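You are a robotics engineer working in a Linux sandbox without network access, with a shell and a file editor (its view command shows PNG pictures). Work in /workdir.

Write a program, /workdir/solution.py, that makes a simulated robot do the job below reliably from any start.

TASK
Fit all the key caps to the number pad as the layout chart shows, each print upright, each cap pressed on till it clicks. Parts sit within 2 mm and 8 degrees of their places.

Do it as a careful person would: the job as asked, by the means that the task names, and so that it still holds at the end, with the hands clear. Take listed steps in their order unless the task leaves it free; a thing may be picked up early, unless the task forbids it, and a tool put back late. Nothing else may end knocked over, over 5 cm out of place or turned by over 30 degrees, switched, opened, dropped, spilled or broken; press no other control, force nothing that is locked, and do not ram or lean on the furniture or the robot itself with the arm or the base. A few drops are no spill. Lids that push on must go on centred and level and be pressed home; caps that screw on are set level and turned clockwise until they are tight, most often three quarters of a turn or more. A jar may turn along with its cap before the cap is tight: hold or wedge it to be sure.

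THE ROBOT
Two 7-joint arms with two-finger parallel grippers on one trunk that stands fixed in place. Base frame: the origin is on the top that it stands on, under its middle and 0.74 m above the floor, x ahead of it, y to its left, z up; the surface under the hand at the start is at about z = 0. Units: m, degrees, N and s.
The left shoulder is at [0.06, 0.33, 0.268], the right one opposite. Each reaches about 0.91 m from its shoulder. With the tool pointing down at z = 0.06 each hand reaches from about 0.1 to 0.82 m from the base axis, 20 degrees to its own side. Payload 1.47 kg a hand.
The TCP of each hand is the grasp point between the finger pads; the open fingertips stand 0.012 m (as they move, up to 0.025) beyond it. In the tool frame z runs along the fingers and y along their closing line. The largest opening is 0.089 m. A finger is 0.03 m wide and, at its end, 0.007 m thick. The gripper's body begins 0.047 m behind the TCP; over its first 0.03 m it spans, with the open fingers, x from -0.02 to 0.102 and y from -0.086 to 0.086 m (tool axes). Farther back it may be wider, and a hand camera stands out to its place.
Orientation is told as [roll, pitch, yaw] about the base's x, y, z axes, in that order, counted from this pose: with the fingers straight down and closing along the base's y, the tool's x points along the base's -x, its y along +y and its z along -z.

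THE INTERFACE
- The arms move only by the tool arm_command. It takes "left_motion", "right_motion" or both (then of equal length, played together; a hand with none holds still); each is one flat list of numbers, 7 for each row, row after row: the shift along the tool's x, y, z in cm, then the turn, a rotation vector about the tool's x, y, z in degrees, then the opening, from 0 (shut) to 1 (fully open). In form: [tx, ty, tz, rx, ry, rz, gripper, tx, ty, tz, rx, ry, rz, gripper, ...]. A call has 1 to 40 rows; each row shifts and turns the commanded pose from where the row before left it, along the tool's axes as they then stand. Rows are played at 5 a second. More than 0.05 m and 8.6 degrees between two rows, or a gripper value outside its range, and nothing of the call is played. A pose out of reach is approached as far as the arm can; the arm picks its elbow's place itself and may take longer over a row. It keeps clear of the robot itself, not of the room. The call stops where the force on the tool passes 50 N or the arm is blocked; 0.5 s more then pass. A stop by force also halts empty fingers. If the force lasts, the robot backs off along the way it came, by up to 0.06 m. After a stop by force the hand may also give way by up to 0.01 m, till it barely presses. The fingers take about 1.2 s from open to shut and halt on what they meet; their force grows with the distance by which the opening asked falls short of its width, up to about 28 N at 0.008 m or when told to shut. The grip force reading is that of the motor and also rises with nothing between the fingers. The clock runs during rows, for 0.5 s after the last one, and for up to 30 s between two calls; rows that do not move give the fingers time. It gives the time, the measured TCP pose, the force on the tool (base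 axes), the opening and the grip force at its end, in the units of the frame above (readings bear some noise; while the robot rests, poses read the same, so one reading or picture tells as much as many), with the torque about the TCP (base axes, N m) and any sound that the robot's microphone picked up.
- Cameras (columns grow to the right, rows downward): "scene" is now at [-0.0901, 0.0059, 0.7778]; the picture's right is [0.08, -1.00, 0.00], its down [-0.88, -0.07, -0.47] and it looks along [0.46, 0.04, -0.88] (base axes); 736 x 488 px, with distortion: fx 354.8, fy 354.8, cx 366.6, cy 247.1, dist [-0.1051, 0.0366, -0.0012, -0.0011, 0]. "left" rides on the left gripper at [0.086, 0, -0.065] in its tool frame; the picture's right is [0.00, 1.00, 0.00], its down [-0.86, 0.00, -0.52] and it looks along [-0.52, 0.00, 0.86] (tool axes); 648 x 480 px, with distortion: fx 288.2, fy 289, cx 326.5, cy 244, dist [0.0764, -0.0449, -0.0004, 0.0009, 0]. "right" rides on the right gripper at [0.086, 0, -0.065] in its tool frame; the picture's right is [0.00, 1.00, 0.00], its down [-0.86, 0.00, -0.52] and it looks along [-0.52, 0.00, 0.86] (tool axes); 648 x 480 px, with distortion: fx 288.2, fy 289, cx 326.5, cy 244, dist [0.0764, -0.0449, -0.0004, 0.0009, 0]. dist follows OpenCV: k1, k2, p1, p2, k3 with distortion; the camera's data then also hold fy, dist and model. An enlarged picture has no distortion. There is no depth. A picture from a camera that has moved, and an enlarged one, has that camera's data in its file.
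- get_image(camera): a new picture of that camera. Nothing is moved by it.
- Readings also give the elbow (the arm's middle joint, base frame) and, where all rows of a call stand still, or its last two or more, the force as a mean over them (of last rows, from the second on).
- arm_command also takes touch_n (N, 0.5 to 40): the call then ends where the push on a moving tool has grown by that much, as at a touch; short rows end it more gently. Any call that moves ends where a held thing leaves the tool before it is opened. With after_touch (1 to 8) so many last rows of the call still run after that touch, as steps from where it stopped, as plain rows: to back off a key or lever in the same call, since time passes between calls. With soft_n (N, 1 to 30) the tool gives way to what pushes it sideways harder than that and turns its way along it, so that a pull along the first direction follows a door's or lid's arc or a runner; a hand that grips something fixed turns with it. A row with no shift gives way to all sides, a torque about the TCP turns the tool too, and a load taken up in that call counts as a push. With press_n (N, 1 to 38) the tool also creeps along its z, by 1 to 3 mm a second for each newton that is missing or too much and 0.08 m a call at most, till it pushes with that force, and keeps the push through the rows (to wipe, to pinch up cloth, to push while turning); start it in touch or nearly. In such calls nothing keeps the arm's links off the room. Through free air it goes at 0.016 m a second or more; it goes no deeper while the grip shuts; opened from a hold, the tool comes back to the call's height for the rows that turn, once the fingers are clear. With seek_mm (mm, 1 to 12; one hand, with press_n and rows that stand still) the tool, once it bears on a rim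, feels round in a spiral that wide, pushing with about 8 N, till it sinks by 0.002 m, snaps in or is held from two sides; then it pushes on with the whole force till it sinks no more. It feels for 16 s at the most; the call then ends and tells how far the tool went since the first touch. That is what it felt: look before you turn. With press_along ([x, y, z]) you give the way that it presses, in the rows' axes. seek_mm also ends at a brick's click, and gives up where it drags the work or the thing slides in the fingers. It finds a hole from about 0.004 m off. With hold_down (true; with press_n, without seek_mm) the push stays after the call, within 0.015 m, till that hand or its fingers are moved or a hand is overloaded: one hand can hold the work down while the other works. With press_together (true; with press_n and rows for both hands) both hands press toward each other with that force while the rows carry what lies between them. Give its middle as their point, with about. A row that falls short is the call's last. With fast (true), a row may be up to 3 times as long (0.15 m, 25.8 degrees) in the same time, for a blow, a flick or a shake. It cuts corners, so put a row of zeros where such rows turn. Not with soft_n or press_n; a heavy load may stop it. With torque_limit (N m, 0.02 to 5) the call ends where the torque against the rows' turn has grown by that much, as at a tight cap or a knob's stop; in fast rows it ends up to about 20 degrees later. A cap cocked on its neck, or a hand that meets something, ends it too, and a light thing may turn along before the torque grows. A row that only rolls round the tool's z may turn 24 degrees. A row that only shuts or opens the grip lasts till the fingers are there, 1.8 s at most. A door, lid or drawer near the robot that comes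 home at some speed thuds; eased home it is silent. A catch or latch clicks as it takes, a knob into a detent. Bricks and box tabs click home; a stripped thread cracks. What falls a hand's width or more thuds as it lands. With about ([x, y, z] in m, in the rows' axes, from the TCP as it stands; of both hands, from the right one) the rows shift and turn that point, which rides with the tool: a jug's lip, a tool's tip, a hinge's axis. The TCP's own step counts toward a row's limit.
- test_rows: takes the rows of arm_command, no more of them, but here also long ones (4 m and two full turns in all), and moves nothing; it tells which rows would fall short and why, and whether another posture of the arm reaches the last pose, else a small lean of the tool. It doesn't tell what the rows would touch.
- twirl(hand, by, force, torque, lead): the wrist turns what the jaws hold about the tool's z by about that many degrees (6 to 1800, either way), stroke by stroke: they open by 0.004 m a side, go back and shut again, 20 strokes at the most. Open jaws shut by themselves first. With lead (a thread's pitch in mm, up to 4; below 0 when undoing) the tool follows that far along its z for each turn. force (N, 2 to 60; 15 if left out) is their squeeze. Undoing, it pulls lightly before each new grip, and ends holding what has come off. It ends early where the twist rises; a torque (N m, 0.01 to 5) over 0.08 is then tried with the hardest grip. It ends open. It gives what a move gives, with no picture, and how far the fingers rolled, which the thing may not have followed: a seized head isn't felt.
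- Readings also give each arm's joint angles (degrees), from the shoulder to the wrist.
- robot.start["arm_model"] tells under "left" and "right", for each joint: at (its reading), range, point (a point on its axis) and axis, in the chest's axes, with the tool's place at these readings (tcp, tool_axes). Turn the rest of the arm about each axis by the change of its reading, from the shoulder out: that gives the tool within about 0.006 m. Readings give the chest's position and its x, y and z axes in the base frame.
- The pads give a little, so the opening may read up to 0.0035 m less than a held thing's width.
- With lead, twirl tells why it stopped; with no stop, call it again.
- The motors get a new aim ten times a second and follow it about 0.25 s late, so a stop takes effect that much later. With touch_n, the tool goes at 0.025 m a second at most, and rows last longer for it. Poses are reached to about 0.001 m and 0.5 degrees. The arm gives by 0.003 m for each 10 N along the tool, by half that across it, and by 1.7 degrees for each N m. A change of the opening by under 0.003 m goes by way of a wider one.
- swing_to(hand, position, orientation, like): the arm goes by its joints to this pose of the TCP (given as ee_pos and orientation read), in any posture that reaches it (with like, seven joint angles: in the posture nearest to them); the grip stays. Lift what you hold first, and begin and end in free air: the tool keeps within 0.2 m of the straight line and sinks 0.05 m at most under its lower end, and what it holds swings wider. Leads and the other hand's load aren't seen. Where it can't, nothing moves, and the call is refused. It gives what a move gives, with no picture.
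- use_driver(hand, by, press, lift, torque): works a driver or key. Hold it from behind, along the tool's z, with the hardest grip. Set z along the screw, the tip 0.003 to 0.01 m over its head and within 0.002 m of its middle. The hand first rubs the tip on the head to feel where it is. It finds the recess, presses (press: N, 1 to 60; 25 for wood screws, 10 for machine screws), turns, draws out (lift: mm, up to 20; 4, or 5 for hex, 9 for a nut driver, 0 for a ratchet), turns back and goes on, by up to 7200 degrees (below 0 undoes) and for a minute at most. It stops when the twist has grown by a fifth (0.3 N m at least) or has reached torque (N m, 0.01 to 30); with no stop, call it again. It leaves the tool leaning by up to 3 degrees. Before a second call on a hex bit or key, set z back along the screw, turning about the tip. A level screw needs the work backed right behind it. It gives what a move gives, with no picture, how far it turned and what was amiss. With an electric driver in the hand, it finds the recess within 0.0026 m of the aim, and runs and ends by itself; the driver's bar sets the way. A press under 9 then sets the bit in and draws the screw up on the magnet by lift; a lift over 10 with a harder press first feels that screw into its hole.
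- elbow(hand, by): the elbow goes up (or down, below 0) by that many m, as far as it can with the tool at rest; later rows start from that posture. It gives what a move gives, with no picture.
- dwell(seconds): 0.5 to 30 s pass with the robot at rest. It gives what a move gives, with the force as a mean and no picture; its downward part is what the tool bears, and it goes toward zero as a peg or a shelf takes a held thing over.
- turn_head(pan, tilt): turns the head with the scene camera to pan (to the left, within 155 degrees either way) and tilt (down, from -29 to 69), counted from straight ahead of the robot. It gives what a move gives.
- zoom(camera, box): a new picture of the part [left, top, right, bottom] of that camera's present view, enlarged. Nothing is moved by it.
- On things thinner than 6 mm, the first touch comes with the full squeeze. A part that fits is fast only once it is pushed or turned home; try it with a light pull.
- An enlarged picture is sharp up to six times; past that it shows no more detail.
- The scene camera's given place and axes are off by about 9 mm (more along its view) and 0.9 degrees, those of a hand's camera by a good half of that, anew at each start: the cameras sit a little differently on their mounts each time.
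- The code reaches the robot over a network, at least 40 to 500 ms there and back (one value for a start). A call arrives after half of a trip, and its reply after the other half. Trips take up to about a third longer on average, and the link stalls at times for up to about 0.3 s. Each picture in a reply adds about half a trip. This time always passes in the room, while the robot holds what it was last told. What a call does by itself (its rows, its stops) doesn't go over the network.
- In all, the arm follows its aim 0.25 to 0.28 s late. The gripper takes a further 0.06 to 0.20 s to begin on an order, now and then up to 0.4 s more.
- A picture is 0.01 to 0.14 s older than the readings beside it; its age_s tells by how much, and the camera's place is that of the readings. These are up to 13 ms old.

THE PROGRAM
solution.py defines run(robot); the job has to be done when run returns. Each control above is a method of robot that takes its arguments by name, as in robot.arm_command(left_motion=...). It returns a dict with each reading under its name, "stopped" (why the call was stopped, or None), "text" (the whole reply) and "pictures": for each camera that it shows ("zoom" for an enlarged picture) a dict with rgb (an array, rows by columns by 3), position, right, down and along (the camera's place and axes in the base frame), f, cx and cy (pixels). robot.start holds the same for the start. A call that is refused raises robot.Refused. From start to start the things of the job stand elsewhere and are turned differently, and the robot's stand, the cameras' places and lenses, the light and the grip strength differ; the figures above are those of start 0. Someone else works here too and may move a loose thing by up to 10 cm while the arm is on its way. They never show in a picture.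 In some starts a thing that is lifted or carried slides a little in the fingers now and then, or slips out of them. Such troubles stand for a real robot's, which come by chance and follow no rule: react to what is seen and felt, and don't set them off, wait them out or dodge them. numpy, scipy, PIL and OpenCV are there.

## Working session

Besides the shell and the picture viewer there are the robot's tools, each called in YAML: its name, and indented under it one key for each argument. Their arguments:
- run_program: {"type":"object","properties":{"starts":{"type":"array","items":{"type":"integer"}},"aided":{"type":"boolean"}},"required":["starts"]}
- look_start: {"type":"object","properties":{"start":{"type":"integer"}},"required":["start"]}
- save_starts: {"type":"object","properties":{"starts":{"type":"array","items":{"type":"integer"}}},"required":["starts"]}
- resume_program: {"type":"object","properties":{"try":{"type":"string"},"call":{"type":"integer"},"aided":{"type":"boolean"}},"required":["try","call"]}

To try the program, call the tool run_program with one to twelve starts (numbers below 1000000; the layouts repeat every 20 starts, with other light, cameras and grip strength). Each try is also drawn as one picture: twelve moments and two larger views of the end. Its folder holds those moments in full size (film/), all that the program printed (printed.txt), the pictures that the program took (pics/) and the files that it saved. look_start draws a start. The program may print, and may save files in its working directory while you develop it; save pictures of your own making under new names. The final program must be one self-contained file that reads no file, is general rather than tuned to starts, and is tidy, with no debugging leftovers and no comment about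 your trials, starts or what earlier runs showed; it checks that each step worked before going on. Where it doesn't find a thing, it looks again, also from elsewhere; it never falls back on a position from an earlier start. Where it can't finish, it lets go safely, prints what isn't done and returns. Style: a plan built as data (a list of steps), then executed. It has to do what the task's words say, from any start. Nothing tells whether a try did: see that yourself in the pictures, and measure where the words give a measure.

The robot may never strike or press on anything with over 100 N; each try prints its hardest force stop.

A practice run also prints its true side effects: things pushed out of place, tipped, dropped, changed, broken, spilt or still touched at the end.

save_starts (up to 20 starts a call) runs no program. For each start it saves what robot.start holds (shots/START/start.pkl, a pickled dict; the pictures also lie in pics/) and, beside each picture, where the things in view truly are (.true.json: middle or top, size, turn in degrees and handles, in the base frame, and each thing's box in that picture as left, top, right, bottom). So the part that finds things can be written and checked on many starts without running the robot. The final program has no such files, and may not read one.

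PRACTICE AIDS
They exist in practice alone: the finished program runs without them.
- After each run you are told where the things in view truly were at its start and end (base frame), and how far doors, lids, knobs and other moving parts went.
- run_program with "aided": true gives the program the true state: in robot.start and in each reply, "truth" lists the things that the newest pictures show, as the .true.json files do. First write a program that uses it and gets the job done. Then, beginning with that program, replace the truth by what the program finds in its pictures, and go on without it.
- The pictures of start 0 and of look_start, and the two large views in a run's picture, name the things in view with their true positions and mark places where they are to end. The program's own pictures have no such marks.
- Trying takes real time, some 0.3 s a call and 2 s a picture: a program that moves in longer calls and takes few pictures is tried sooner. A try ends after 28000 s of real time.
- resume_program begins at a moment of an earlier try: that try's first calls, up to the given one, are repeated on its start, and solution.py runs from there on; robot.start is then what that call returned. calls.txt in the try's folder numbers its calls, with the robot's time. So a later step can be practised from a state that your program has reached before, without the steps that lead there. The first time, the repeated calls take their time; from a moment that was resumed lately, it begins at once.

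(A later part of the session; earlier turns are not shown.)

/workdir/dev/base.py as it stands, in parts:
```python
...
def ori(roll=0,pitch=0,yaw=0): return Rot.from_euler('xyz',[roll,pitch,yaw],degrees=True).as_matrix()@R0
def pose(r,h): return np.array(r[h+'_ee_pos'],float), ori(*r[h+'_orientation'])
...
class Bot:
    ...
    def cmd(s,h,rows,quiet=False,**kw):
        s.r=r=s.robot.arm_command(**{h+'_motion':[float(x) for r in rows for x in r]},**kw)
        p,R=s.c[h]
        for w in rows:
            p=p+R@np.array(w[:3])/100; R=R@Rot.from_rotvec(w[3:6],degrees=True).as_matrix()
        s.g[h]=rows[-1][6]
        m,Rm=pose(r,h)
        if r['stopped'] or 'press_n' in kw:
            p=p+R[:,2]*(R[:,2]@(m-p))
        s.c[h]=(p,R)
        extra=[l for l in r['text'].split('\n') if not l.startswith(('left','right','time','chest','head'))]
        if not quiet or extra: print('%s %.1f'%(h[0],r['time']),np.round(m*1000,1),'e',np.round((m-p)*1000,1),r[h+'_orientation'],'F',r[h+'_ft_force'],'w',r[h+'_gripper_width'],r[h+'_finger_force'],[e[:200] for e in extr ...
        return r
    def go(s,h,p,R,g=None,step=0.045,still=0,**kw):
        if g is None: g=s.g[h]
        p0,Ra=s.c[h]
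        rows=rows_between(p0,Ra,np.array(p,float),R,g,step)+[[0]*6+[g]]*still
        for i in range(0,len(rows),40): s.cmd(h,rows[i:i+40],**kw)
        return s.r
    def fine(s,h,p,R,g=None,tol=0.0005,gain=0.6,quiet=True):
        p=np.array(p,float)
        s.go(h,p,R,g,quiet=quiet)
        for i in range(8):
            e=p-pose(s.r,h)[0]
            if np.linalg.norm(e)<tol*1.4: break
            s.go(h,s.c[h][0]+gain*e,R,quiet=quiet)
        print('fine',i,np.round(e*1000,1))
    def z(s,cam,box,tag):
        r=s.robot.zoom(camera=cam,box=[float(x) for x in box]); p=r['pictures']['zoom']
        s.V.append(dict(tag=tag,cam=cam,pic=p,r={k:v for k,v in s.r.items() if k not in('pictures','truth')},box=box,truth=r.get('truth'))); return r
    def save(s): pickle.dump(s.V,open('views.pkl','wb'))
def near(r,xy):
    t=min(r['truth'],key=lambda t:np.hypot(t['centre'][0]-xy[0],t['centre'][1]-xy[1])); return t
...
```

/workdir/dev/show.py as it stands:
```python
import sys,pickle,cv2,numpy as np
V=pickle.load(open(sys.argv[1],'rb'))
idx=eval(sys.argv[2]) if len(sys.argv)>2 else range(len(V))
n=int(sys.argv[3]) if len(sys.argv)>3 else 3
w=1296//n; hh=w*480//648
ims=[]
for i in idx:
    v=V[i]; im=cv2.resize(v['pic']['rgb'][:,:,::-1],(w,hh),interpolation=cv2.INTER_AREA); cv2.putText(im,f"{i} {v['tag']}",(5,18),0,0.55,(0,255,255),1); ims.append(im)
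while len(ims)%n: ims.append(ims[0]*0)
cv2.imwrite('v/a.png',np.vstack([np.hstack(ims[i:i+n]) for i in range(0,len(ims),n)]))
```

run_program:
  starts: [0]
  aided: true

```text
start 0: the program ran to its end; ended at 159 s after 113 calls; force stops 0; side effects: none; picture: runs/006_start0/film.png
truly, at the start (base frame, m): key cap middle [0.31, 0.343, 0.006], turned -60.0 degrees; key cap middle [0.452, 0.304, 0.02], turned -134.0 degrees; key cap middle [0.351, -0.198, 0.02], turned -80.0 degrees; key cap middle [0.485, 0.055, 0.02], turned 170.0 degrees; key cap middle [0.216, -0.202, 0.02], turned 74.0 degrees; key cap middle [0.286, 0.184, 0.02], turned -43.0 degrees; key cap middle [0.224, 0.034, 0.02], turned 55.0 degrees; key cap middle [0.204, -0.017, 0.02], turned 121.0 degrees; key cap middle [0.295, 0.071, 0.02], turned 104.0 degrees; key cap middle [0.343, 0.239, 0.02], turned -81.0 degrees; key cap middle [0.477, -0.041, 0.02], turned -62.0 degrees; key cap middle [0.461, 0.202, 0.02], turned -111.0 degrees; key cap middle [0.399, 0.102, 0.02], turned -80.0 degrees; key cap middle [0.257, -0.145, 0.02], turned -46.0 degrees; key cap middle [0.265, -0.318, 0.02], turned -67.0 degrees; key cap middle [0.163, -0.093, 0.008], turned 96.0 degrees
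truly, at the end (base frame, m): key cap middle [0.31, 0.343, 0.006], turned -60.0 degrees; key cap middle [0.452, 0.304, 0.02], turned -134.0 degrees; key cap middle [0.384, -0.009, 0.042], turned -90.0 degrees; key cap middle [0.485, 0.055, 0.02], turned 170.0 degrees; key cap middle [0.365, 0.029, 0.042], turned -90.0 degrees; key cap middle [0.286, 0.184, 0.02], turned -43.0 degrees; key cap middle [0.346, -0.009, 0.042], turned -90.0 degrees; key cap middle [0.204, -0.017, 0.02], turned 121.0 degrees; key cap middle [0.295, 0.071, 0.02], turned 104.0 degrees; key cap middle [0.343, 0.239, 0.02], turned -81.0 degrees; key cap middle [0.477, -0.041, 0.02], turned -62.0 degrees; key cap middle [0.461, 0.202, 0.02], turned -111.0 degrees; key cap middle [0.399, 0.102, 0.02], turned -80.0 degrees; key cap middle [0.257, -0.145, 0.02], turned -46.0 degrees; key cap middle [0.265, -0.318, 0.02], turned -67.0 degrees; key cap middle [0.163, -0.093, 0.008], turned 96.0 degrees
[0.2 0.2 0. ]
r 119.7 [223.8  33.9  46.9] e [-1.1  1.5  1.5] [0.1, -0.1, -35.2] F [0.2, 0.3, 0.3] w 0.0153 27.8 
r 121.3 [223.4  34.1  90.7] e [-0.6  0.1  0.7] [0.2, -0.1, -35.2] F [-0.5, -0.2, 0.6] w 0.0153 27.9 
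r 125.9 [346.1 -10.2  90.9] e [-0.8 -0.8  0.9] [0.0, -0.1, -180.0] F [-0.3, -0.8, -0.6] w 0.0153 28.2 
fine 6 [ 0.3  0.2 -0.5]
{'name': 'key cap', 'centre': [0.346, -0.01, 0.053], 'size': [0.018, 0.018, 0.012], 'yaw': -90.0, 'tilt': 0, 'foot_top_z': [0.047, 0.059]}
r 137.0 [346.7 -10.3  70.8] e [-1.  -0.5  0. ] [0.0, -0.2, -179.9] F [-1.1, -0.3, 0.2] w 0.0153 28.1 ["stopped in row 11 (right hand): the force on the tool changed by as much as was asked; the commanded pose now lies on the row's line, as far along as the tool got"]
{'name': 'key cap', 'centre': [0.347, -0.01, 0.044], 'size': [0.018, 0.018, 0.012], 'yaw': -90.0, 'tilt': 0, 'foot_top_z': [0.038, 0.051]}
r 139.1 [347.   -9.9  70.6] e [-0.7 -0.1  0.8] [0.0, -0.3, -179.8] F [-2.3, -0.1, 2.7] w 0.0153 27.8 
r 140.6 [346.7 -10.   70.3] e [-1.  -0.2  1.5] [-0.2, -0.3, -179.8] F [-1.9, 0.5, 4.8] w 0.0153 27.9 
r 142.1 [346.8  -9.6  70.1] e [-0.9  0.2  2.3] [-0.2, -0.4, -179.8] F [-4.5, 0.4, 5.2] w 0.0153 27.7 
r 143.5 [346.6  -9.7  68.2] e [-1.1  0.1  1.4] [-0.1, -0.3, -179.8] F [-4.1, -0.2, 4.7] w 0.0153 28.3 
r 144.9 [346.4  -9.7  68.2] e [-1.3  0.1  2.4] [-0.2, -0.2, -179.9] F [-2.3, 0.8, 5.5] w 0.0153 27.8 
r 146.4 [346.6  -9.5  68.1] e [-1.1  0.3  3.3] [-0.1, -0.4, -179.9] F [-4.3, -0.3, 8.4] w 0.0153 28.0 
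r 147.9 [346.6  -9.1  68.2] e [-1.1  0.7  4.4] [-0.1, -0.4, -179.9] F [-5.9, -2.1, 11.0] w 0.0153 27.8 
r 149.4 [346.7  -9.1  68.1] e [-1.   0.7  5.3] [-0.2, -0.4, -179.8] F [-6.2, -2.6, 13.7] w 0.0153 28.7 
r 150.8 [346.8  -8.8  68.1] e [-0.9  1.   6.3] [-0.1, -0.5, -179.9] F [-7.8, -4.7, 16.8] w 0.0153 28.1 
r 152.3 [346.7  -8.7  68. ] e [-1.   1.1  7.2] [-0.1, -0.4, -179.9] F [-7.3, -5.0, 19.5] w 0.0153 28.6 
r 153.7 [346.8  -8.7  68. ] e [-0.9  1.1  8.2] [-0.1, -0.5, -179.9] F [-7.9, -5.5, 21.7] w 0.0153 27.9 
{'name': 'key cap', 'centre': [0.347, -0.009, 0.041], 'size': [0.018, 0.018, 0.012], 'yaw': -90.0, 'tilt': 0, 'foot_top_z': [0.035, 0.048]}
r 157.1 [346.4  -9.1  68.5] e [-1.3  0.7  8.7] [-0.1, -0.5, -179.9] F [0.0, 0.4, -0.3] w 0.0223 0.0 
r 158.2 [347.   -8.3  88.4] e [0.1 1.1 0.4] [-0.1, 0.1, -179.9] F [-0.5, 0.2, -0.3] w 0.0223 0.1 
{'name': 'key cap', 'centre': [0.346, -0.009, 0.042], 'size': [0.018, 0.018, 0.012], 'yaw': -90.0, 'tilt': 0, 'foot_top_z': [0.036, 0.048]}
```

```bash
cd /workdir; d=$(ls -d runs/* | tail -1); sed "s/'name': 'key cap', //; s/'size[^]]*], //" $d/printed.txt | cut -c1-290; python3 dev/show.py $d/views.pkl "[1,2,3,4,5,6,8,9,10,11,12,14,15,16,17,18][:len(V)]" 4
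```

```text
l 1.8 [300.8 450.1 331.3] e [0.8 0.1 1.3] [-0.2, -0.3, 0.1] F [0.4, -0.2, 0.2] w 0.0889 0.1 
=== cap 2 (0, 0) 0.005 press
fine 6 [ 0.1 -0.2  0.2]
r 18.2 [ 350.9 -197.8   46.5] e [ 0.8 -0.6 -1.6] [0.0, -0.1, -170.1] F [0.8, 0.4, -0.6] w 0.0156 28.2 
r 19.8 [ 351.3 -198.3   89.6] e [ 0.3 -0.3 -0.4] [-0.1, -0.1, -170.0] F [-0.1, 0.1, 0.1] w 0.0156 27.9 
r 21.6 [386.4  -6.9  90.7] e [3.4 2.5 0.7] [0.1, 0.1, 179.8] F [0.2, 0.6, 0.1] w 0.0156 27.5 
fine 7 [-0.5  0.7  0. ]
{'centre': [0.384, -0.01, 0.053], 'yaw': -90.0, 'tilt': 0, 'foot_top_z': [0.047, 0.059]}
r 34.8 [383.7  -9.8  69.2] e [0.3 0.5 0. ] [0.1, 0.2, 179.9] F [-1.2, 1.0, -0.7] w 0.0156 27.4 ["stopped in row 12 (right hand): the force on the tool changed by as much as was asked; the commanded pose now lies on the row's line, as far along as the tool got"]
{'centre': [0.384, -0.01, 0.043], 'yaw': -90.0, 'tilt': 0, 'foot_top_z': [0.037, 0.049]}
r 36.7 [383.8 -10.1  69.1] e [0.4 0.2 0.9] [0.0, 0.2, 179.9] F [-0.6, 1.8, 3.0] w 0.0156 28.2 
r 38.1 [383.9 -10.   69. ] e [0.5 0.3 1.8] [0.0, 0.2, 179.9] F [-1.5, 0.4, 4.9] w 0.0156 27.8 
r 39.6 [384.   -9.8  69. ] e [0.6 0.5 2.8] [0.1, 0.2, 179.9] F [-2.5, -0.8, 8.0] w 0.0156 27.8 
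r 41.1 [383.9  -9.6  68.9] e [0.5 0.7 3.7] [0.0, 0.3, 179.8] F [-1.8, 0.0, 8.8] w 0.0156 27.4 
r 42.5 [383.9  -9.7  68.9] e [0.5 0.6 4.7] [-0.1, 0.3, 179.9] F [-0.5, 0.8, 7.6] w 0.0156 27.7 
r 44.0 [383.5  -9.5  68.1] e [0.1 0.8 4.9] [0.0, 0.1, 179.9] F [-3.1, -0.1, 9.4] w 0.0156 28.0 ['heard: snap']
r 45.6 [383.6  -9.5  68.1] e [0.2 0.8 5.9] [0.0, 0.1, 179.9] F [-4.2, -0.3, 11.6] w 0.0156 27.9 
r 47.1 [383.5  -9.5  68.1] e [0.1 0.8 6.9] [0.0, 0.3, 179.9] F [-3.4, 0.2, 13.0] w 0.0156 28.2 
r 48.5 [383.5  -9.5  68.1] e [0.1 0.8 7.9] [0.0, 0.3, 179.9] F [-3.2, -2.4, 15.0] w 0.0156 27.6 
r 50.0 [383.6  -9.4  68. ] e [0.2 0.9 8.8] [0.1, 0.0, 180.0] F [-5.9, -2.4, 18.9] w 0.0156 27.7 
r 51.4 [383.6  -9.4  68. ] e [0.2 0.9 9.8] [0.1, 0.2, 179.9] F [-5.3, -4.3, 19.7] w 0.0156 27.7 
r 52.9 [383.7  -9.3  67.9] e [ 0.3  1.  10.7] [0.2, 0.2, 179.8] F [-6.0, -5.8, 22.7] w 0.0156 27.8 
{'centre': [0.384, -0.01, 0.042], 'yaw': -90.0, 'tilt': 0, 'foot_top_z': [0.035, 0.048]}
r 55.2 [383.2  -8.9  67.8] e [-0.2  1.4 10.6] [0.1, 0.1, 179.8] F [-0.5, 1.1, -0.3] w 0.0222 0.0 
r 56.3 [384.2 -10.4  86.6] e [ 1.2 -1.  -1.4] [0.1, 0.1, 179.8] F [0.3, 0.3, 0.2] w 0.0222 0.0 
{'centre': [0.383, -0.01, 0.042], 'yaw': -90.0, 'tilt': 0, 'foot_top_z': [0.036, 0.048]}
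=== cap 4 (0, 0) 0.004 release
fine 1 [0.1 0.1 0.2]
r 69.2 [ 215.8 -202.1   47.6] e [-0.6 -1.1  1.4] [0.0, -0.1, -16.0] F [0.3, -0.3, -0.5] w 0.0153 27.6 
r 70.7 [ 215.5 -202.    91.3] e [-0.5  0.   1.3] [0.0, -0.1, -16.0] F [-0.1, 0.0, -0.6] w 0.0153 28.4 
r 75.8 [364.3  27.8  90.1] e [ 0.3 -0.9  0.1] [0.1, -0.1, -179.9] F [0.0, 0.3, 0.6] w 0.0153 27.6 
fine 0 [ 0.   0.4 -0.5]
{'centre': [0.364, 0.028, 0.052], 'yaw': -90.0, 'tilt': 0, 'foot_top_z': [0.046, 0.058]}
r 80.6 [364.5  28.5  70.2] e [ 0.5 -0.2  0. ] [0.1, -0.1, -179.8] F [-0.2, 0.3, 0.0] w 0.0153 28.6 ["stopped in row 12 (right hand): the force on the tool changed by as much as was asked; the commanded pose now lies on the row's line, as far along as the tool got"]
{'centre': [0.364, 0.028, 0.043], 'yaw': -90.0, 'tilt': 0, 'foot_top_z': [0.037, 0.049]}
r 82.5 [364.5  28.5  70.2] e [ 0.5 -0.2  0. ] [0.1, -0.1, 179.7] F [-0.3, 0.1, -0.7] w 0.022 0.0 
r 83.5 [363.6  28.3  88.6] e [-0.4 -0.4  0.6] [0.1, 0.0, 179.7] F [0.6, -0.9, -0.1] w 0.022 0.1 
{'centre': [0.364, 0.028, 0.043], 'yaw': -90.0, 'tilt': 0, 'foot_top_z': [0.037, 0.049]}
r 85.6 [363.5  28.9  78.6] e [-0.5  0.2  0.6] [0.1, -0.1, 179.7] F [0.0, -0.7, 0.0] w 0.0 22.1 
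r 87.9 [364.2  28.6  73.5] e [ 0.3 -0.1  0. ] [0.1, -0.1, 179.7] F [0.0, 0.0, 0.1] w 0.0 21.8 ["stopped in row 7 (right hand): the force on the tool changed by as much as was asked; the commanded pose now lies on the row's line, as far along as the tool got"]
r 89.4 [364.2  28.7  73.4] e [0.3 0.  0.9] [0.1, -0.1, 179.7] F [-0.5, -1.1, 1.7] w 0.0 22.2 
r 90.8 [364.3  28.7  73.4] e [0.4 0.  1.9] [0.1, 0.0, 179.7] F [-0.3, 0.5, 1.7] w 0.0 21.9 
r 92.3 [364.6  29.   73.1] e [0.6 0.3 2.6] [0.1, -0.1, 179.7] F [-2.5, -1.9, 7.2] w 0.0 22.2 
r 93.7 [364.4  29.1  73.1] e [0.5 0.4 3.6] [0.1, 0.0, 179.6] F [-1.4, -1.3, 8.0] w 0.0 22.2 
r 95.2 [364.6  29.   72.4] e [0.6 0.3 3.9] [0.1, -0.1, 179.7] F [-2.9, -3.8, 10.7] w 0.0 21.9 ['heard: snap']
r 96.6 [364.7  29.4  72.4] e [0.8 0.7 4.9] [-0.1, 0.0, 179.6] F [-1.0, -2.0, 11.3] w 0.0 21.8 
r 98.1 [364.7  29.7  72.3] e [0.8 1.  5.8] [-0.1, 0.0, 179.6] F [-2.0, -0.7, 11.2] w 0.0 22.2 
r 99.6 [364.9  30.2  72.3] e [1.  1.5 6.8] [-0.1, 0.0, 179.6] F [-1.2, -1.8, 13.0] w 0.0 21.8 
r 101.0 [365.2  30.6  72.1] e [1.3 1.9 7.6] [-0.3, 0.1, 179.6] F [-1.8, -1.3, 17.8] w 0.0 22.3 
r 102.5 [365.3  30.9  72.1] e [1.4 2.2 8.6] [-0.3, 0.1, 179.6] F [-1.3, -1.6, 17.6] w 0.0 22.3 
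r 104.0 [365.6  31.   72.1] e [1.6 2.3 9.6] [-0.4, 0.1, 179.7] F [-2.1, -1.7, 18.1] w 0.0 22.6 
r 105.4 [365.9  31.5  71.9] e [ 2.   2.8 10.4] [-0.3, 0.0, 179.6] F [-2.7, -4.0, 23.6] w 0.0 22.4 
r 107.0 [363.4  27.1  88.8] e [-0.5 -1.6  0.8] [0.2, 0.0, -179.9] F [0.6, 0.3, 1.0] w 0.0223 0.1 
{'centre': [0.365, 0.029, 0.042], 'yaw': -90.0, 'tilt': 0, 'foot_top_z': [0.036, 0.048]}
=== cap 6 (0.002, 0) 0.005 press
fine 2 [0.2 0.2 0. ]
r 119.7 [223.8  33.9  46.9] e [-1.1  1.5  1.5] [0.1, -0.1, -35.2] F [0.2, 0.3, 0.3] w 0.0153 27.8 
r 121.3 [223.4  34.1  90.7] e [-0.6  0.1  0.7] [0.2, -0.1, -35.2] F [-0.5, -0.2, 0.6] w 0.0153 27.9 
r 125.9 [346.1 -10.2  90.9] e [-0.8 -0.8  0.9] [0.0, -0.1, -180.0] F [-0.3, -0.8, -0.6] w 0.0153 28.2 
fine 6 [ 0.3  0.2 -0.5]
{'centre': [0.346, -0.01, 0.053], 'yaw': -90.0, 'tilt': 0, 'foot_top_z': [0.047, 0.059]}
r 137.0 [346.7 -10.3  70.8] e [-1.  -0.5  0. ] [0.0, -0.2, -179.9] F [-1.1, -0.3, 0.2] w 0.0153 28.1 ["stopped in row 11 (right hand): the force on the tool changed by as much as was asked; the commanded pose now lies on the row's line, as far along as the tool got"]
{'centre': [0.347, -0.01, 0.044], 'yaw': -90.0, 'tilt': 0, 'foot_top_z': [0.038, 0.051]}
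r 139.1 [347.   -9.9  70.6] e [-0.7 -0.1  0.8] [0.0, -0.3, -179.8] F [-2.3, -0.1, 2.7] w 0.0153 27.8 
r 140.6 [346.7 -10.   70.3] e [-1.  -0.2  1.5] [-0.2, -0.3, -179.8] F [-1.9, 0.5, 4.8] w 0.0153 27.9 
r 142.1 [346.8  -9.6  70.1] e [-0.9  0.2  2.3] [-0.2, -0.4, -179.8] F [-4.5, 0.4, 5.2] w 0.0153 27.7 
r 143.5 [346.6  -9.7  68.2] e [-1.1  0.1  1.4] [-0.1, -0.3, -179.8] F [-4.1, -0.2, 4.7] w 0.0153 28.3 
r 144.9 [346.4  -9.7  68.2] e [-1.3  0.1  2.4] [-0.2, -0.2, -179.9] F [-2.3, 0.8, 5.5] w 0.0153 27.8 
r 146.4 [346.6  -9.5  68.1] e [-1.1  0.3  3.3] [-0.1, -0.4, -179.9] F [-4.3, -0.3, 8.4] w 0.0153 28.0 
r 147.9 [346.6  -9.1  68.2] e [-1.1  0.7  4.4] [-0.1, -0.4, -179.9] F [-5.9, -2.1, 11.0] w 0.0153 27.8 
r 149.4 [346.7  -9.1  68.1] e [-1.   0.7  5.3] [-0.2, -0.4, -179.8] F [-6.2, -2.6, 13.7] w 0.0153 28.7 
r 150.8 [346.8  -8.8  68.1] e [-0.9  1.   6.3] [-0.1, -0.5, -179.9] F [-7.8, -4.7, 16.8] w 0.0153 28.1 
r 152.3 [346.7  -8.7  68. ] e [-1.   1.1  7.2] [-0.1, -0.4, -179.9] F [-7.3, -5.0, 19.5] w 0.0153 28.6 
r 153.7 [346.8  -8.7  68. ] e [-0.9  1.1  8.2] [-0.1, -0.5, -179.9] F [-7.9, -5.5, 21.7] w 0.0153 27.9 
{'centre': [0.347, -0.009, 0.041], 'yaw': -90.0, 'tilt': 0, 'foot_top_z': [0.035, 0.048]}
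r 157.1 [346.4  -9.1  68.5] e [-1.3  0.7  8.7] [-0.1, -0.5, -179.9] F [0.0, 0.4, -0.3] w 0.0223 0.0 
r 158.2 [347.   -8.3  88.4] e [0.1 1.1 0.4] [-0.1, 0.1, -179.9] F [-0.5, 0.2, -0.3] w 0.0223 0.1 
{'centre': [0.346, -0.009, 0.042], 'yaw': -90.0, 'tilt': 0, 'foot_top_z': [0.036, 0.048]}
```

```bash
cd /workdir; sed -i '1a\
_log=None\
def print(*a):\
    global _log\
    _log=_log or open("log.txt","w")\
    _log.write(" ".join(str(x) for x in a)+"\\n"); _log.flush()' dev/base.py
sed -i "s/\[e\[:200\] for e in extra\]/[e[:50] for e in extra]/" dev/base.py
cat >> dev/base.py <<'E'
def tr(t): return (t['centre'],t['yaw'],t['tilt'],t['foot_top_z'])
E
cat dev/base.py > solution.py; cat >> solution.py <<'E'
def run(robot):
    b=Bot(robot); h='right'
    B=[272,260,380,340]
    def place(col,row): return np.array([0.3449+(2-row)*0.01905,0.0001+(1.5-col)*0.01905,0])
    def press(S,yaw,tilt=8):
        R=ori(0,0,yaw)@Rot.from_euler('y',tilt,degrees=True).as_matrix()
        edge=np.array([-0.015*np.sign(tilt),0,0.0246])
        p=S+[0,0,0.056]-R@edge
        b.go(h,p+[0,0,0.004],R,0,still=2,quiet=True); b.fine(h,p,R,tol=0.0008)
        d=R.T@[0,0,-1]
        r=b.cmd(h,[list(d*0.2)+[0,0,0,0]]*8,touch_n=2)
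        print('touch z',(pose(r,h)[0]+R@edge)[2])
        r=b.cmd(h,[list(d*0.1)+[0,0,0,0]]*12,touch_n=14)
        print('end z',(pose(r,h)[0]+R@edge)[2])
        b.go(h,p+[0,0,0.01],R,0.25,quiet=True)
        print(tr(near(b.z(h,[272,230,380,310],'after'),S)))
    def do(xy,col,row,off,depth):
        print('=== cap',xy,off,depth)
        t=near(robot.start if 'truth' in robot.start and len(robot.start['truth'])>10 else b.z('scene',[200,150,550,350],'s'),xy)
        b.go(h,b.c[h][0]*[1,1,0]+[0,0,0.1],b.c[h][1],0.33,quiet=True)
        for k in range(2):
            yaw=(t['yaw']+90)%180-180; R=ori(0,0,yaw)
            flip=round((yaw-t['yaw']-90)/180)%2
            b.go(h,t['centre'][:2]+[0.09],R,0.33,quiet=True)
            t=near(b.z(h,[218,180,434,340],'above'),t['centre'])
        b.fine(h,t['centre'][:2]+[0.014+0.0123+0.0253-depth],R,tol=0.0003)
        b.cmd(h,[[0]*6+[0]]*2)
        b.go(h,t['centre'][:2]+[0.09],R,quiet=True)
        yaw=-180 if flip else 0; R=ori(0,0,yaw)
        S=place(col,row); T=S+[off[0],off[1],0]
        b.go(h,T+[0,0,0.09],R,quiet=True)
        b.fine(h,T+[0,0,0.078],R,tol=0.0003)
        print(tr(near(b.z(h,B,'over'),S)))
        r=b.cmd(h,[[0,0,0.1,0,0,0,0]]*20,touch_n=2)
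        print('tool off',np.round((pose(r,h)[0]-S)*1000,1),tr(near(b.z(h,B,'touch'),S)))
        b.cmd(h,[[0]*6+[0.25]]*2,quiet=True)
        b.go(h,S+[0,0,0.088],R,0.25,quiet=True)
        print(tr(near(b.z(h,[272,230,380,310],'after'),S)))
        press(S,yaw)
    press(place(2,2),-180)
    R=ori(0,0,-180); S=place(2,2)
    b.go(h,S+[0,0,0.085],R,0.3,quiet=True); b.fine(h,S+[0,0,0.068],R,0.3); b.cmd(h,[[0]*6+[0]]*2)
    b.cmd(h,[[0,0,-0.1,0,0,0,0]]*6,touch_n=3); print(tr(near(b.z(h,B,'pull'),S)))
    b.cmd(h,[[0]*6+[0.25]]*2); b.go(h,S+[0,0,0.088],R,0.25,quiet=True)
    do((0.257,-0.145),1,2,(0,0),0.003)
    do((0.295,0.071),1,1,(0.001,0),0.0025)
    do((0.399,0.102),0,2,(0,0.0015),0.002)
    do((0.286,0.184),2,4,(0.0015,0),0.004)
    do((0.343,0.239),2,1,(0.001,0.001),0.005)
    b.save()
E
tail -2 runs/006_start0/calls.txt
```

```text
112 158.2 s arm_command
113 158.6 s zoom
```

resume_program:
  try: "006_start0"
  call: 113
  aided: true

```text
start 0: the program ran to its end; ended at 411 s after 208 calls; force stops 0; side effects: none; picture: runs/007_start0/film.png
truly, at the start (base frame, m): key cap middle [0.31, 0.343, 0.006], turned -60.0 degrees; key cap middle [0.452, 0.304, 0.02], turned -134.0 degrees; key cap middle [0.351, -0.198, 0.02], turned -80.0 degrees; key cap middle [0.485, 0.055, 0.02], turned 170.0 degrees; key cap middle [0.216, -0.202, 0.02], turned 74.0 degrees; key cap middle [0.286, 0.184, 0.02], turned -43.0 degrees; key cap middle [0.224, 0.034, 0.02], turned 55.0 degrees; key cap middle [0.204, -0.017, 0.02], turned 121.0 degrees; key cap middle [0.295, 0.071, 0.02], turned 104.0 degrees; key cap middle [0.343, 0.239, 0.02], turned -81.0 degrees; key cap middle [0.477, -0.041, 0.02], turned -62.0 degrees; key cap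 middle [0.461, 0.202, 0.02], turned -111.0 degrees; key cap middle [0.399, 0.102, 0.02], turned -80.0 degrees; key cap middle [0.257, -0.145, 0.02], turned -46.0 degrees; key cap middle [0.265, -0.318, 0.02], turned -67.0 degrees; key cap middle [0.163, -0.093, 0.008], turned 96.0 degrees
truly, at the end (base frame, m): key cap middle [0.31, 0.343, 0.006], turned -60.0 degrees; key cap middle [0.452, 0.304, 0.02], turned -134.0 degrees; key cap middle [0.384, -0.009, 0.042], turned -90.0 degrees; key cap middle [0.485, 0.055, 0.02], turned 170.0 degrees; key cap middle [0.364, 0.029, 0.042], turned -90.0 degrees; key cap middle [0.307, -0.009, 0.042], turned -90.0 degrees; key cap middle [0.342, -0.018, 0.042], turned -70.0 degrees; key cap middle [0.204, -0.017, 0.02], turned 121.0 degrees; key cap middle [0.364, 0.01, 0.042], turned -90.0 degrees; key cap middle [0.365, -0.009, 0.042], turned -91.0 degrees; key cap middle [0.477, -0.041, 0.02], turned -62.0 degrees; key cap middle [0.461, 0.202, 0.02], turned -111.0 degrees; key cap middle [0.345, 0.029, 0.042], turned -90.0 degrees; key cap middle [0.345, 0.01, 0.042], turned -90.0 degrees; key cap middle [0.265, -0.318, 0.02], turned -67.0 degrees; key cap middle [0.163, -0.093, 0.008], turned 96.0 degrees
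```

```bash
cd /workdir; d=$(ls -d runs/* | tail -1); cut -c1-200 $d/log.txt | sed 's/stopped in row.*changed/STOP/'; python3 dev/show.py $d/views.pkl "[i for i,v in enumerate(V) if v['tag'] in ('after','pull','touch')][:16]" 4
```

```text
fine 2 [ 0.   0.2 -0.1]
r 162.2 [355.3  -9.8  76.8] e [-0.2 -1.1 -0. ] [-0.1, 7.9, 179.9] F [0.0, -0.6, 0.3] w 0.0001 21.9 ['stopped in row 5 (right hand): the force on the to']
touch z 0.05035180899455638
r 164.7 [356.3  -9.2  76. ] e [ 2.3 -0.5  0.3] [-0.2, 7.5, 179.9] F [-1.0, -1.2, 3.4] w 0.0001 21.8 ['stopped in row 8 (right hand): the force on the to']
end z 0.049551808994556384
([0.355, -0.006, 0.044], -91.0, 13, [0.035, 0.052])
fine 2 [ 0.5 -0.2 -0.1]
r 173.4 [344.4  -9.4  67.9] e [ 1.7 -1.9 -1.7] [0.0, -0.1, 179.8] F [-0.1, -0.4, 0.0] w 0.0162 28.4 
r 175.5 [345.6  -9.2  75. ] e [ 2.9 -1.7 -0.6] [0.0, -0.1, 179.8] F [0.8, 0.6, -0.5] w 0.0162 27.6 
([0.355, -0.009, 0.051], -90.0, 13, [0.043, 0.059])
r 177.6 [345.5  -9.2  74.9] e [ 2.8 -1.7 -0.7] [0.0, -0.1, 179.8] F [-0.6, 0.8, -1.0] w 0.0224 0.0 
=== cap (0.257, -0.145) (0, 0) 0.003
fine 7 [ 0.6 -0.2  0.4]
r 195.8 [ 257.5 -144.3   49.6] e [ 3.   0.  -0.7] [-0.2, -0.2, -135.9] F [0.5, -0.3, 1.1] w 0.0149 27.6 
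fine 6 [ 0.1 -0.1 -0.4]
([0.344, 0.009, 0.049], -90.0, 0, [0.043, 0.055])
r 209.1 [344.6  10.9  73.8] e [1.9 0.2 0. ] [0.0, -0.4, 179.9] F [0.3, -0.5, 0.8] w 0.0149 27.4 ['stopped in row 6 (right hand): the force on the to']
tool off [-0.3  1.3 73.8] ([0.344, 0.011, 0.045], -90.0, 0, [0.038, 0.051])
([0.346, 0.01, 0.042], -92.0, 0, [0.036, 0.048])
fine 1 [-0.9  0.  -0.3]
r 218.4 [356.7  11.   74. ] e [ 2.7 -0.   0.4] [0.0, 7.7, 179.9] F [0.0, 0.2, 1.7] w 0.0 21.7 ['stopped in row 6 (right hand): the force on the to']
touch z 0.04755180899455638
r 221.0 [357.3  10.5  74. ] e [ 5.  -0.5  0.7] [-0.3, 7.5, 179.7] F [1.0, 0.3, 2.9] w 0.0 22.2 ['stopped in row 8 (right hand): the force on the to']
end z 0.04755180899455638
([0.345, 0.01, 0.042], -91.0, 0, [0.036, 0.048])
=== cap (0.295, 0.071) (0.001, 0) 0.0025
fine 7 [1.1 0.2 0. ]
r 240.0 [294.2  69.6  49.2] e [ 5.1 -1.5  2.8] [0.1, -0.2, -166.1] F [-0.2, -3.1, 5.9] w 0.0149 27.9 
fine 6 [-0.1  0.3  0.2]
([0.363, 0.01, 0.049], -90.0, 1, [0.042, 0.055])
r 256.3 [364.8  10.3  73.6] e [ 4.9 -0.7  0. ] [0.0, 0.4, -0.1] F [-0.2, 0.4, -0.4] w 0.0149 27.7 ['stopped in row 7 (right hand): the force on the to']
tool off [ 0.9  0.7 73.6] ([0.363, 0.01, 0.045], -90.0, 1, [0.038, 0.051])
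([0.364, 0.01, 0.042], -92.0, 0, [0.036, 0.048])
fine 2 [0.2 0.2 0.5]
r 266.6 [353.3   8.3  74.2] e [ 3.6 -1.6 -0.5] [-0.2, 8.1, -0.2] F [-0.1, -0.6, 0.6] w 0.0 21.6 ['stopped in row 6 (right hand): the force on the to']
touch z 0.04775180899455639
r 268.9 [354.4   9.3  74.1] e [ 3.  -0.6 -0.4] [-0.2, 8.1, -0.2] F [-0.8, -1.0, 2.1] w 0.0 22.2 ['stopped in row 7 (right hand): the force on the to']
end z 0.047651808994556386
([0.364, 0.01, 0.042], -91.0, 0, [0.036, 0.048])
=== cap (0.399, 0.102) (0, 0.0015) 0.002
fine 5 [-0.3 -0.1  0.1]
r 288.1 [399.3 102.   49.6] e [ 2.7 -0.7 -1.7] [-0.2, -0.2, -170.1] F [0.1, -0.3, -0.8] w 0.0149 27.4 
fine 7 [0.3 0.1 0.4]
([0.345, 0.03, 0.049], -90.0, 0, [0.043, 0.056])
r 302.8 [346.4  29.9  73.3] e [ 3.3 -0.4  0. ] [0.1, -0.1, 180.0] F [0.3, -0.7, 0.5] w 0.0149 28.0 ['stopped in row 7 (right hand): the force on the to']
tool off [ 1.5  1.2 73.3] ([0.346, 0.03, 0.044], -90.0, 0, [0.038, 0.051])
([0.345, 0.029, 0.042], -89.0, 0, [0.036, 0.048])
fine 1 [-0.6  0.5  0.3]
r 311.7 [358.2  29.3  74.3] e [ 3.8 -0.3  0.5] [0.2, 7.6, 179.9] F [-0.5, -0.1, -0.4] w 0.0003 21.8 ['stopped in row 6 (right hand): the force on the to']
touch z 0.04785180899455639
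r 314.4 [358.6  29.3  74.1] e [ 5.8 -0.3  0.8] [0.0, 7.3, 179.7] F [0.1, 0.3, 0.4] w 0.0003 21.7 ['stopped in row 9 (right hand): the force on the to']
end z 0.047651808994556386
([0.345, 0.029, 0.042], -90.0, 0, [0.036, 0.048])
=== cap (0.286, 0.184) (0.0015, 0) 0.004
fine 7 [-0.1  0.8 -0.6]
r 332.7 [286.3 183.   47. ] e [ 5.8 -1.3 -1. ] [-0.1, -0.2, -133.3] F [0.3, -0.4, 0.4] w 0.0148 27.5 
fine 7 [-0.5 -0.7 -1.8]
([0.31, -0.009, 0.051], -90.0, 0, [0.044, 0.057])
r 348.6 [306.9  -9.5  70.2] e [ 3.  -0.6  0. ] [0.2, -0.1, 180.0] F [-0.6, 0.2, 0.0] w 0.0148 27.9 ['stopped in row 9 (right hand): the force on the to']
tool off [ 0.1 -0.1 70.2] ([0.308, -0.009, 0.043], -90.0, 0, [0.037, 0.05])
([0.307, -0.01, 0.042], -90.0, 0, [0.036, 0.048])
fine 2 [-0.9  0.1  0. ]
r 359.1 [319.   -9.8  74.2] e [ 5.  -0.3  0.7] [0.1, 7.6, 180.0] F [-0.6, -0.4, 0.6] w 0.0001 21.8 ['stopped in row 6 (right hand): the force on the to']
touch z 0.04775180899455639
r 361.3 [319.8  -9.6  73.8] e [ 7.4 -0.1  1. ] [0.0, 7.2, -180.0] F [-1.0, -0.3, 1.7] w 0.0001 21.8 ['stopped in row 7 (right hand): the force on the to']
end z 0.04735180899455639
([0.308, -0.009, 0.042], -90.0, 0, [0.036, 0.048])
=== cap (0.343, 0.239) (0.001, 0.001) 0.005
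fine 7 [ 0.4  0.3 -0.1]
r 380.8 [343.7 239.6  46.9] e [ 8.2 -0.2  0.6] [-0.2, -0.3, -171.0] F [-0.4, -0.2, 0.1] w 0.0153 28.1 
fine 7 [0.1 0.5 0.7]
([0.364, -0.008, 0.051], -90.0, 0, [0.044, 0.057])
r 396.0 [364.7  -7.2  73.2] e [ 6.4 -0.8  0. ] [-0.1, -0.2, -180.0] F [-1.2, 0.1, 0.3] w 0.0153 28.0 ['stopped in row 6 (right hand): the force on the to']
tool off [ 0.8  2.2 73.2] ([0.364, -0.007, 0.047], -90.0, 0, [0.04, 0.053])
([0.364, -0.009, 0.042], -92.0, 0, [0.036, 0.048])
fine 2 [-1.  -0.  -0.1]
r 406.5 [376.1  -8.2  74. ] e [ 8.3 -0.3  1.2] [-0.2, 7.7, 180.0] F [0.1, -0.6, 1.0] w 0.0001 21.9 ['stopped in row 6 (right hand): the force on the to']
touch z 0.04755180899455638
r 409.0 [377.1  -8.6  73.9] e [10.9 -0.7  1.5] [-0.4, 7.4, 179.9] F [-0.7, 0.0, 3.0] w 0.0001 22.3 ['stopped in row 8 (right hand): the force on the to']
end z 0.04745180899455638
([0.365, -0.009, 0.042], -91.0, 0, [0.036, 0.048])
```

View /workdir/v/a.png

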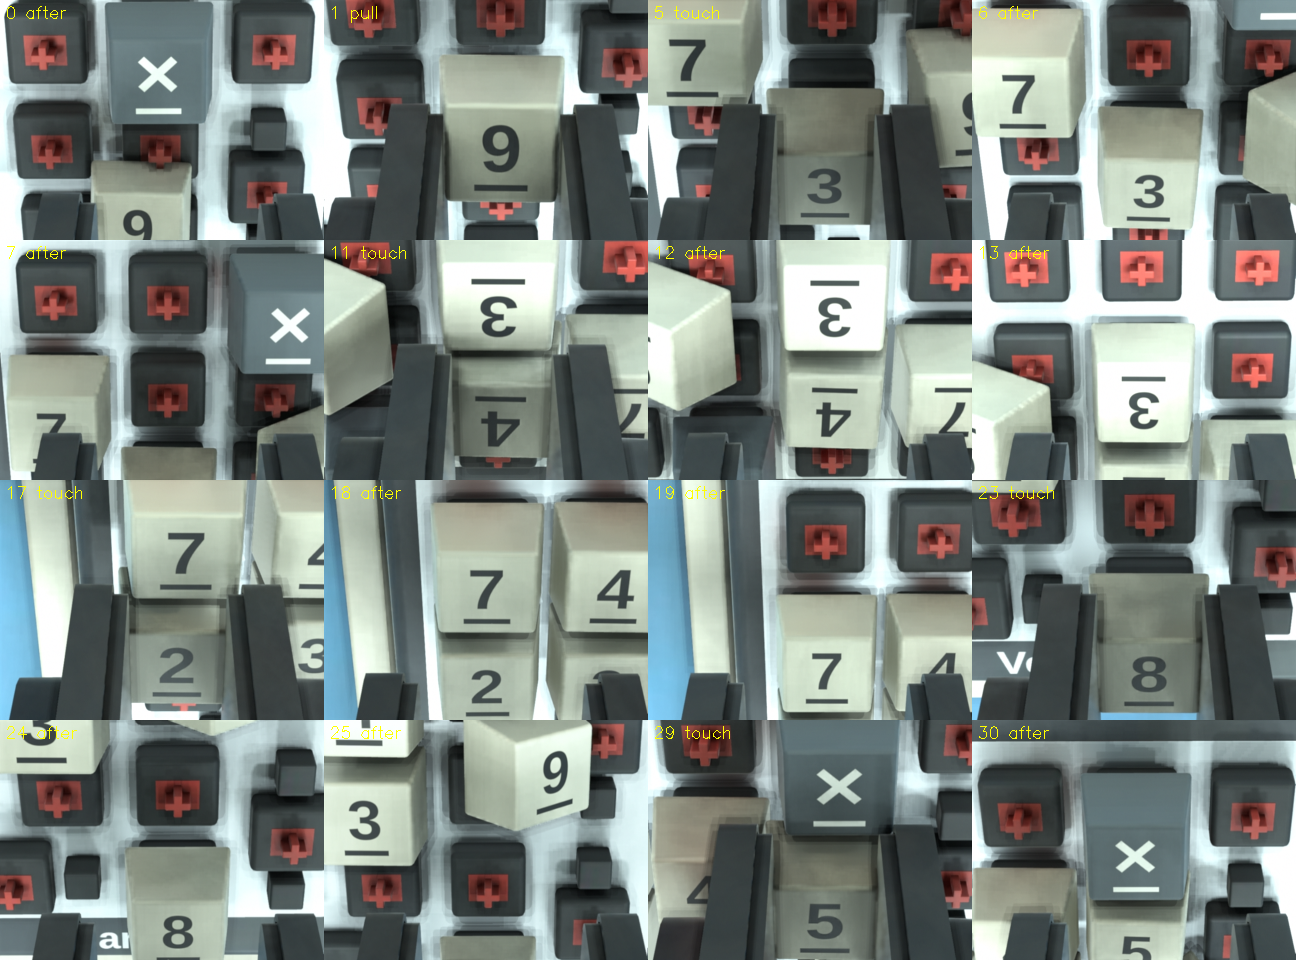

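```bash
cd /workdir; python3 - <<'E'
s=open('dev/base.py').read()
s=s.replace("""            p=p+R[:,2]*(R[:,2]@(m-p))
""","""            d=R@np.array(rows[-1][:3]); d=d/np.linalg.norm(d) if np.linalg.norm(d)>0 else R[:,2]
            p=p+d*(d@(m-p))
""")
s=s.replace("s.V.append(dict(tag","[print('ZOOMTEXT',l) for l in r['text'].split('\\n') if 'heard' in l]; s.V.append(dict(tag")
open('dev/base.py','w').write(s)
E
cat dev/base.py > solution.py; cat >> solution.py <<'E'
K=[(0,0),(1,0),(2,0),(3,0),(0,1),(1,1),(2,1),(3,1.5),(0,2),(1,2),(2,2),(0,3),(1,3),(2,3),(3,3.5),(.5,4),(2,4)]
def run(robot):
    b=Bot(robot); h='right'
    b.go('left',[0.3,0.45,0.33],ori())
    B=[272,260,380,340]
    def place(col,row): return np.array([0.3449+(2-row)*0.01905,0.0001+(1.5-col)*0.01905,0])
    def press(S,yaw,tilt,mode):
        R=ori(0,0,yaw)@Rot.from_euler('y',tilt,degrees=True).as_matrix()
        edge=np.array([-0.013*np.sign(tilt),0,0.0246])
        p=S+[0,0,0.054]-R@edge
        b.go(h,p+[0,0,0.006],R,0,still=2,quiet=True); b.fine(h,p,R,tol=0.0008)
        d=R.T@[0,0,-1]
        r=b.cmd(h,[list(d*0.2)+[0,0,0,0]]*8,touch_n=2)
        print('touch z',(pose(r,h)[0]+R@edge)[2])
        if mode=='touch': r=b.cmd(h,[list(d*0.1)+[0,0,0,0]]*12,touch_n=16)
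        elif mode=='rows': r=b.cmd(h,[list(d*0.2)+[0,0,0,0]]*4)
        else: r=b.cmd(h,[[0]*7]*10,press_n=16)
        print('end z',(pose(r,h)[0]+R@edge)[2])
        b.go(h,p+[0,0,0.01],R,0.25)
        print(tr(near(b.z(h,[272,210,380,290],'after'),S)))
    def do(idx,off,depth,tilt,mode,turn=0):
        col,row=K[idx]
        print('=== cap',idx,off,depth,tilt,mode,turn)
        t=robot.start['truth'][idx]
        b.go(h,b.c[h][0]*[1,1,0]+[0,0,0.1],b.c[h][1],0.33,quiet=True)
        for k in range(2):
            yaw=(t['yaw']+90)%180-180; R=ori(0,0,yaw)
            flip=round((yaw-t['yaw']-90)/180)%2
            b.go(h,t['centre'][:2]+[0.09],R,0.33,quiet=True)
            t=near(b.z(h,[218,180,434,340],'above'),t['centre'])
        b.fine(h,t['centre'][:2]+[0.014+0.0123+0.0253-depth],R,tol=0.0005)
        b.cmd(h,[[0]*6+[0]]*2)
        b.go(h,t['centre'][:2]+[0.09],R,quiet=True)
        yaw=(-180 if flip else 0)+turn; R=ori(0,0,yaw)
        S=place(col,row); T=S+[off[0],off[1],0]
        b.go(h,T+[0,0,0.09],R,quiet=True)
        b.fine(h,T+[0,0,0.078],R,tol=0.0005)
        r=b.cmd(h,[[0,0,0.1,0,0,0,0]]*20,touch_n=2)
        print('tool off',np.round((pose(r,h)[0]-S)*1000,1),tr(near(b.z(h,B,'touch'),S)))
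        b.cmd(h,[[0]*6+[0.25]]*2,quiet=True)
        b.go(h,S+[0,0,0.088],R,0.25,quiet=True)
        print(tr(near(b.z(h,[272,230,380,310],'dropped'),S)))
        press(S,yaw,tilt,mode)
    do(13,(0,0),0.004,0,'touch')
    do(12,(0.001,0),0.004,4,'rows')
    do(8,(0.0,0.003),0.004,0,'press')
    do(9,(0.002,0),0.005,0,'touch')
    do(6,(0.0,0.0),0.004,4,'touch',-6)
    do(5,(-0.001,0.001),0.006,0,'rows')
    do(7,(0.001,0.001),0.004,0,'rows',-3)
    do(14,(-0.001,-0.001),0.004,0,'rows')
    do(4,(0,0),0.004,0,'rows',-90)
    b.save()
E
```

```text
(no output)
```

run_program:
  starts: [0]
  aided: true

```text
start 0: the program ran to its end; ended at 373 s after 276 calls; force stops 2, the hardest at 50 N; side effects: none; picture: runs/008_start0/film.png
truly, at the start (base frame, m): key cap middle [0.31, 0.343, 0.006], turned -60.0 degrees; key cap middle [0.452, 0.304, 0.02], turned -134.0 degrees; key cap middle [0.351, -0.198, 0.02], turned -80.0 degrees; key cap middle [0.485, 0.055, 0.02], turned 170.0 degrees; key cap middle [0.216, -0.202, 0.02], turned 74.0 degrees; key cap middle [0.286, 0.184, 0.02], turned -43.0 degrees; key cap middle [0.224, 0.034, 0.02], turned 55.0 degrees; key cap middle [0.204, -0.017, 0.02], turned 121.0 degrees; key cap middle [0.295, 0.071, 0.02], turned 104.0 degrees; key cap middle [0.343, 0.239, 0.02], turned -81.0 degrees; key cap middle [0.477, -0.041, 0.02], turned -62.0 degrees; key cap middle [0.461, 0.202, 0.02], turned -111.0 degrees; key cap middle [0.399, 0.102, 0.02], turned -80.0 degrees; key cap middle [0.257, -0.145, 0.02], turned -46.0 degrees; key cap middle [0.265, -0.318, 0.02], turned -67.0 degrees; key cap middle [0.163, -0.093, 0.008], turned 96.0 degrees
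truly, at the end (base frame, m): key cap middle [0.31, 0.343, 0.006], turned -60.0 degrees; key cap middle [0.452, 0.304, 0.02], turned -134.0 degrees; key cap middle [0.351, -0.198, 0.02], turned -80.0 degrees; key cap middle [0.485, 0.055, 0.02], turned 170.0 degrees; key cap middle [0.365, 0.029, 0.042], turned 180.0 degrees; key cap middle [0.365, 0.01, 0.042], turned -92.0 degrees; key cap middle [0.365, -0.009, 0.042], turned -90.0 degrees; key cap middle [0.355, -0.028, 0.043], turned -93.0 degrees; key cap middle [0.346, 0.074, 0.022], turned 91.0 degrees; key cap middle [0.346, 0.01, 0.042], turned -91.0 degrees; key cap middle [0.477, -0.041, 0.02], turned -62.0 degrees; key cap middle [0.461, 0.202, 0.02], turned -111.0 degrees; key cap middle [0.326, 0.01, 0.042], turned -90.0 degrees; key cap middle [0.327, -0.009, 0.042], turned -90.0 degrees; key cap middle [0.317, -0.028, 0.042], turned -89.0 degrees; key cap middle [0.163, -0.093, 0.008], turned 96.0 degrees
```

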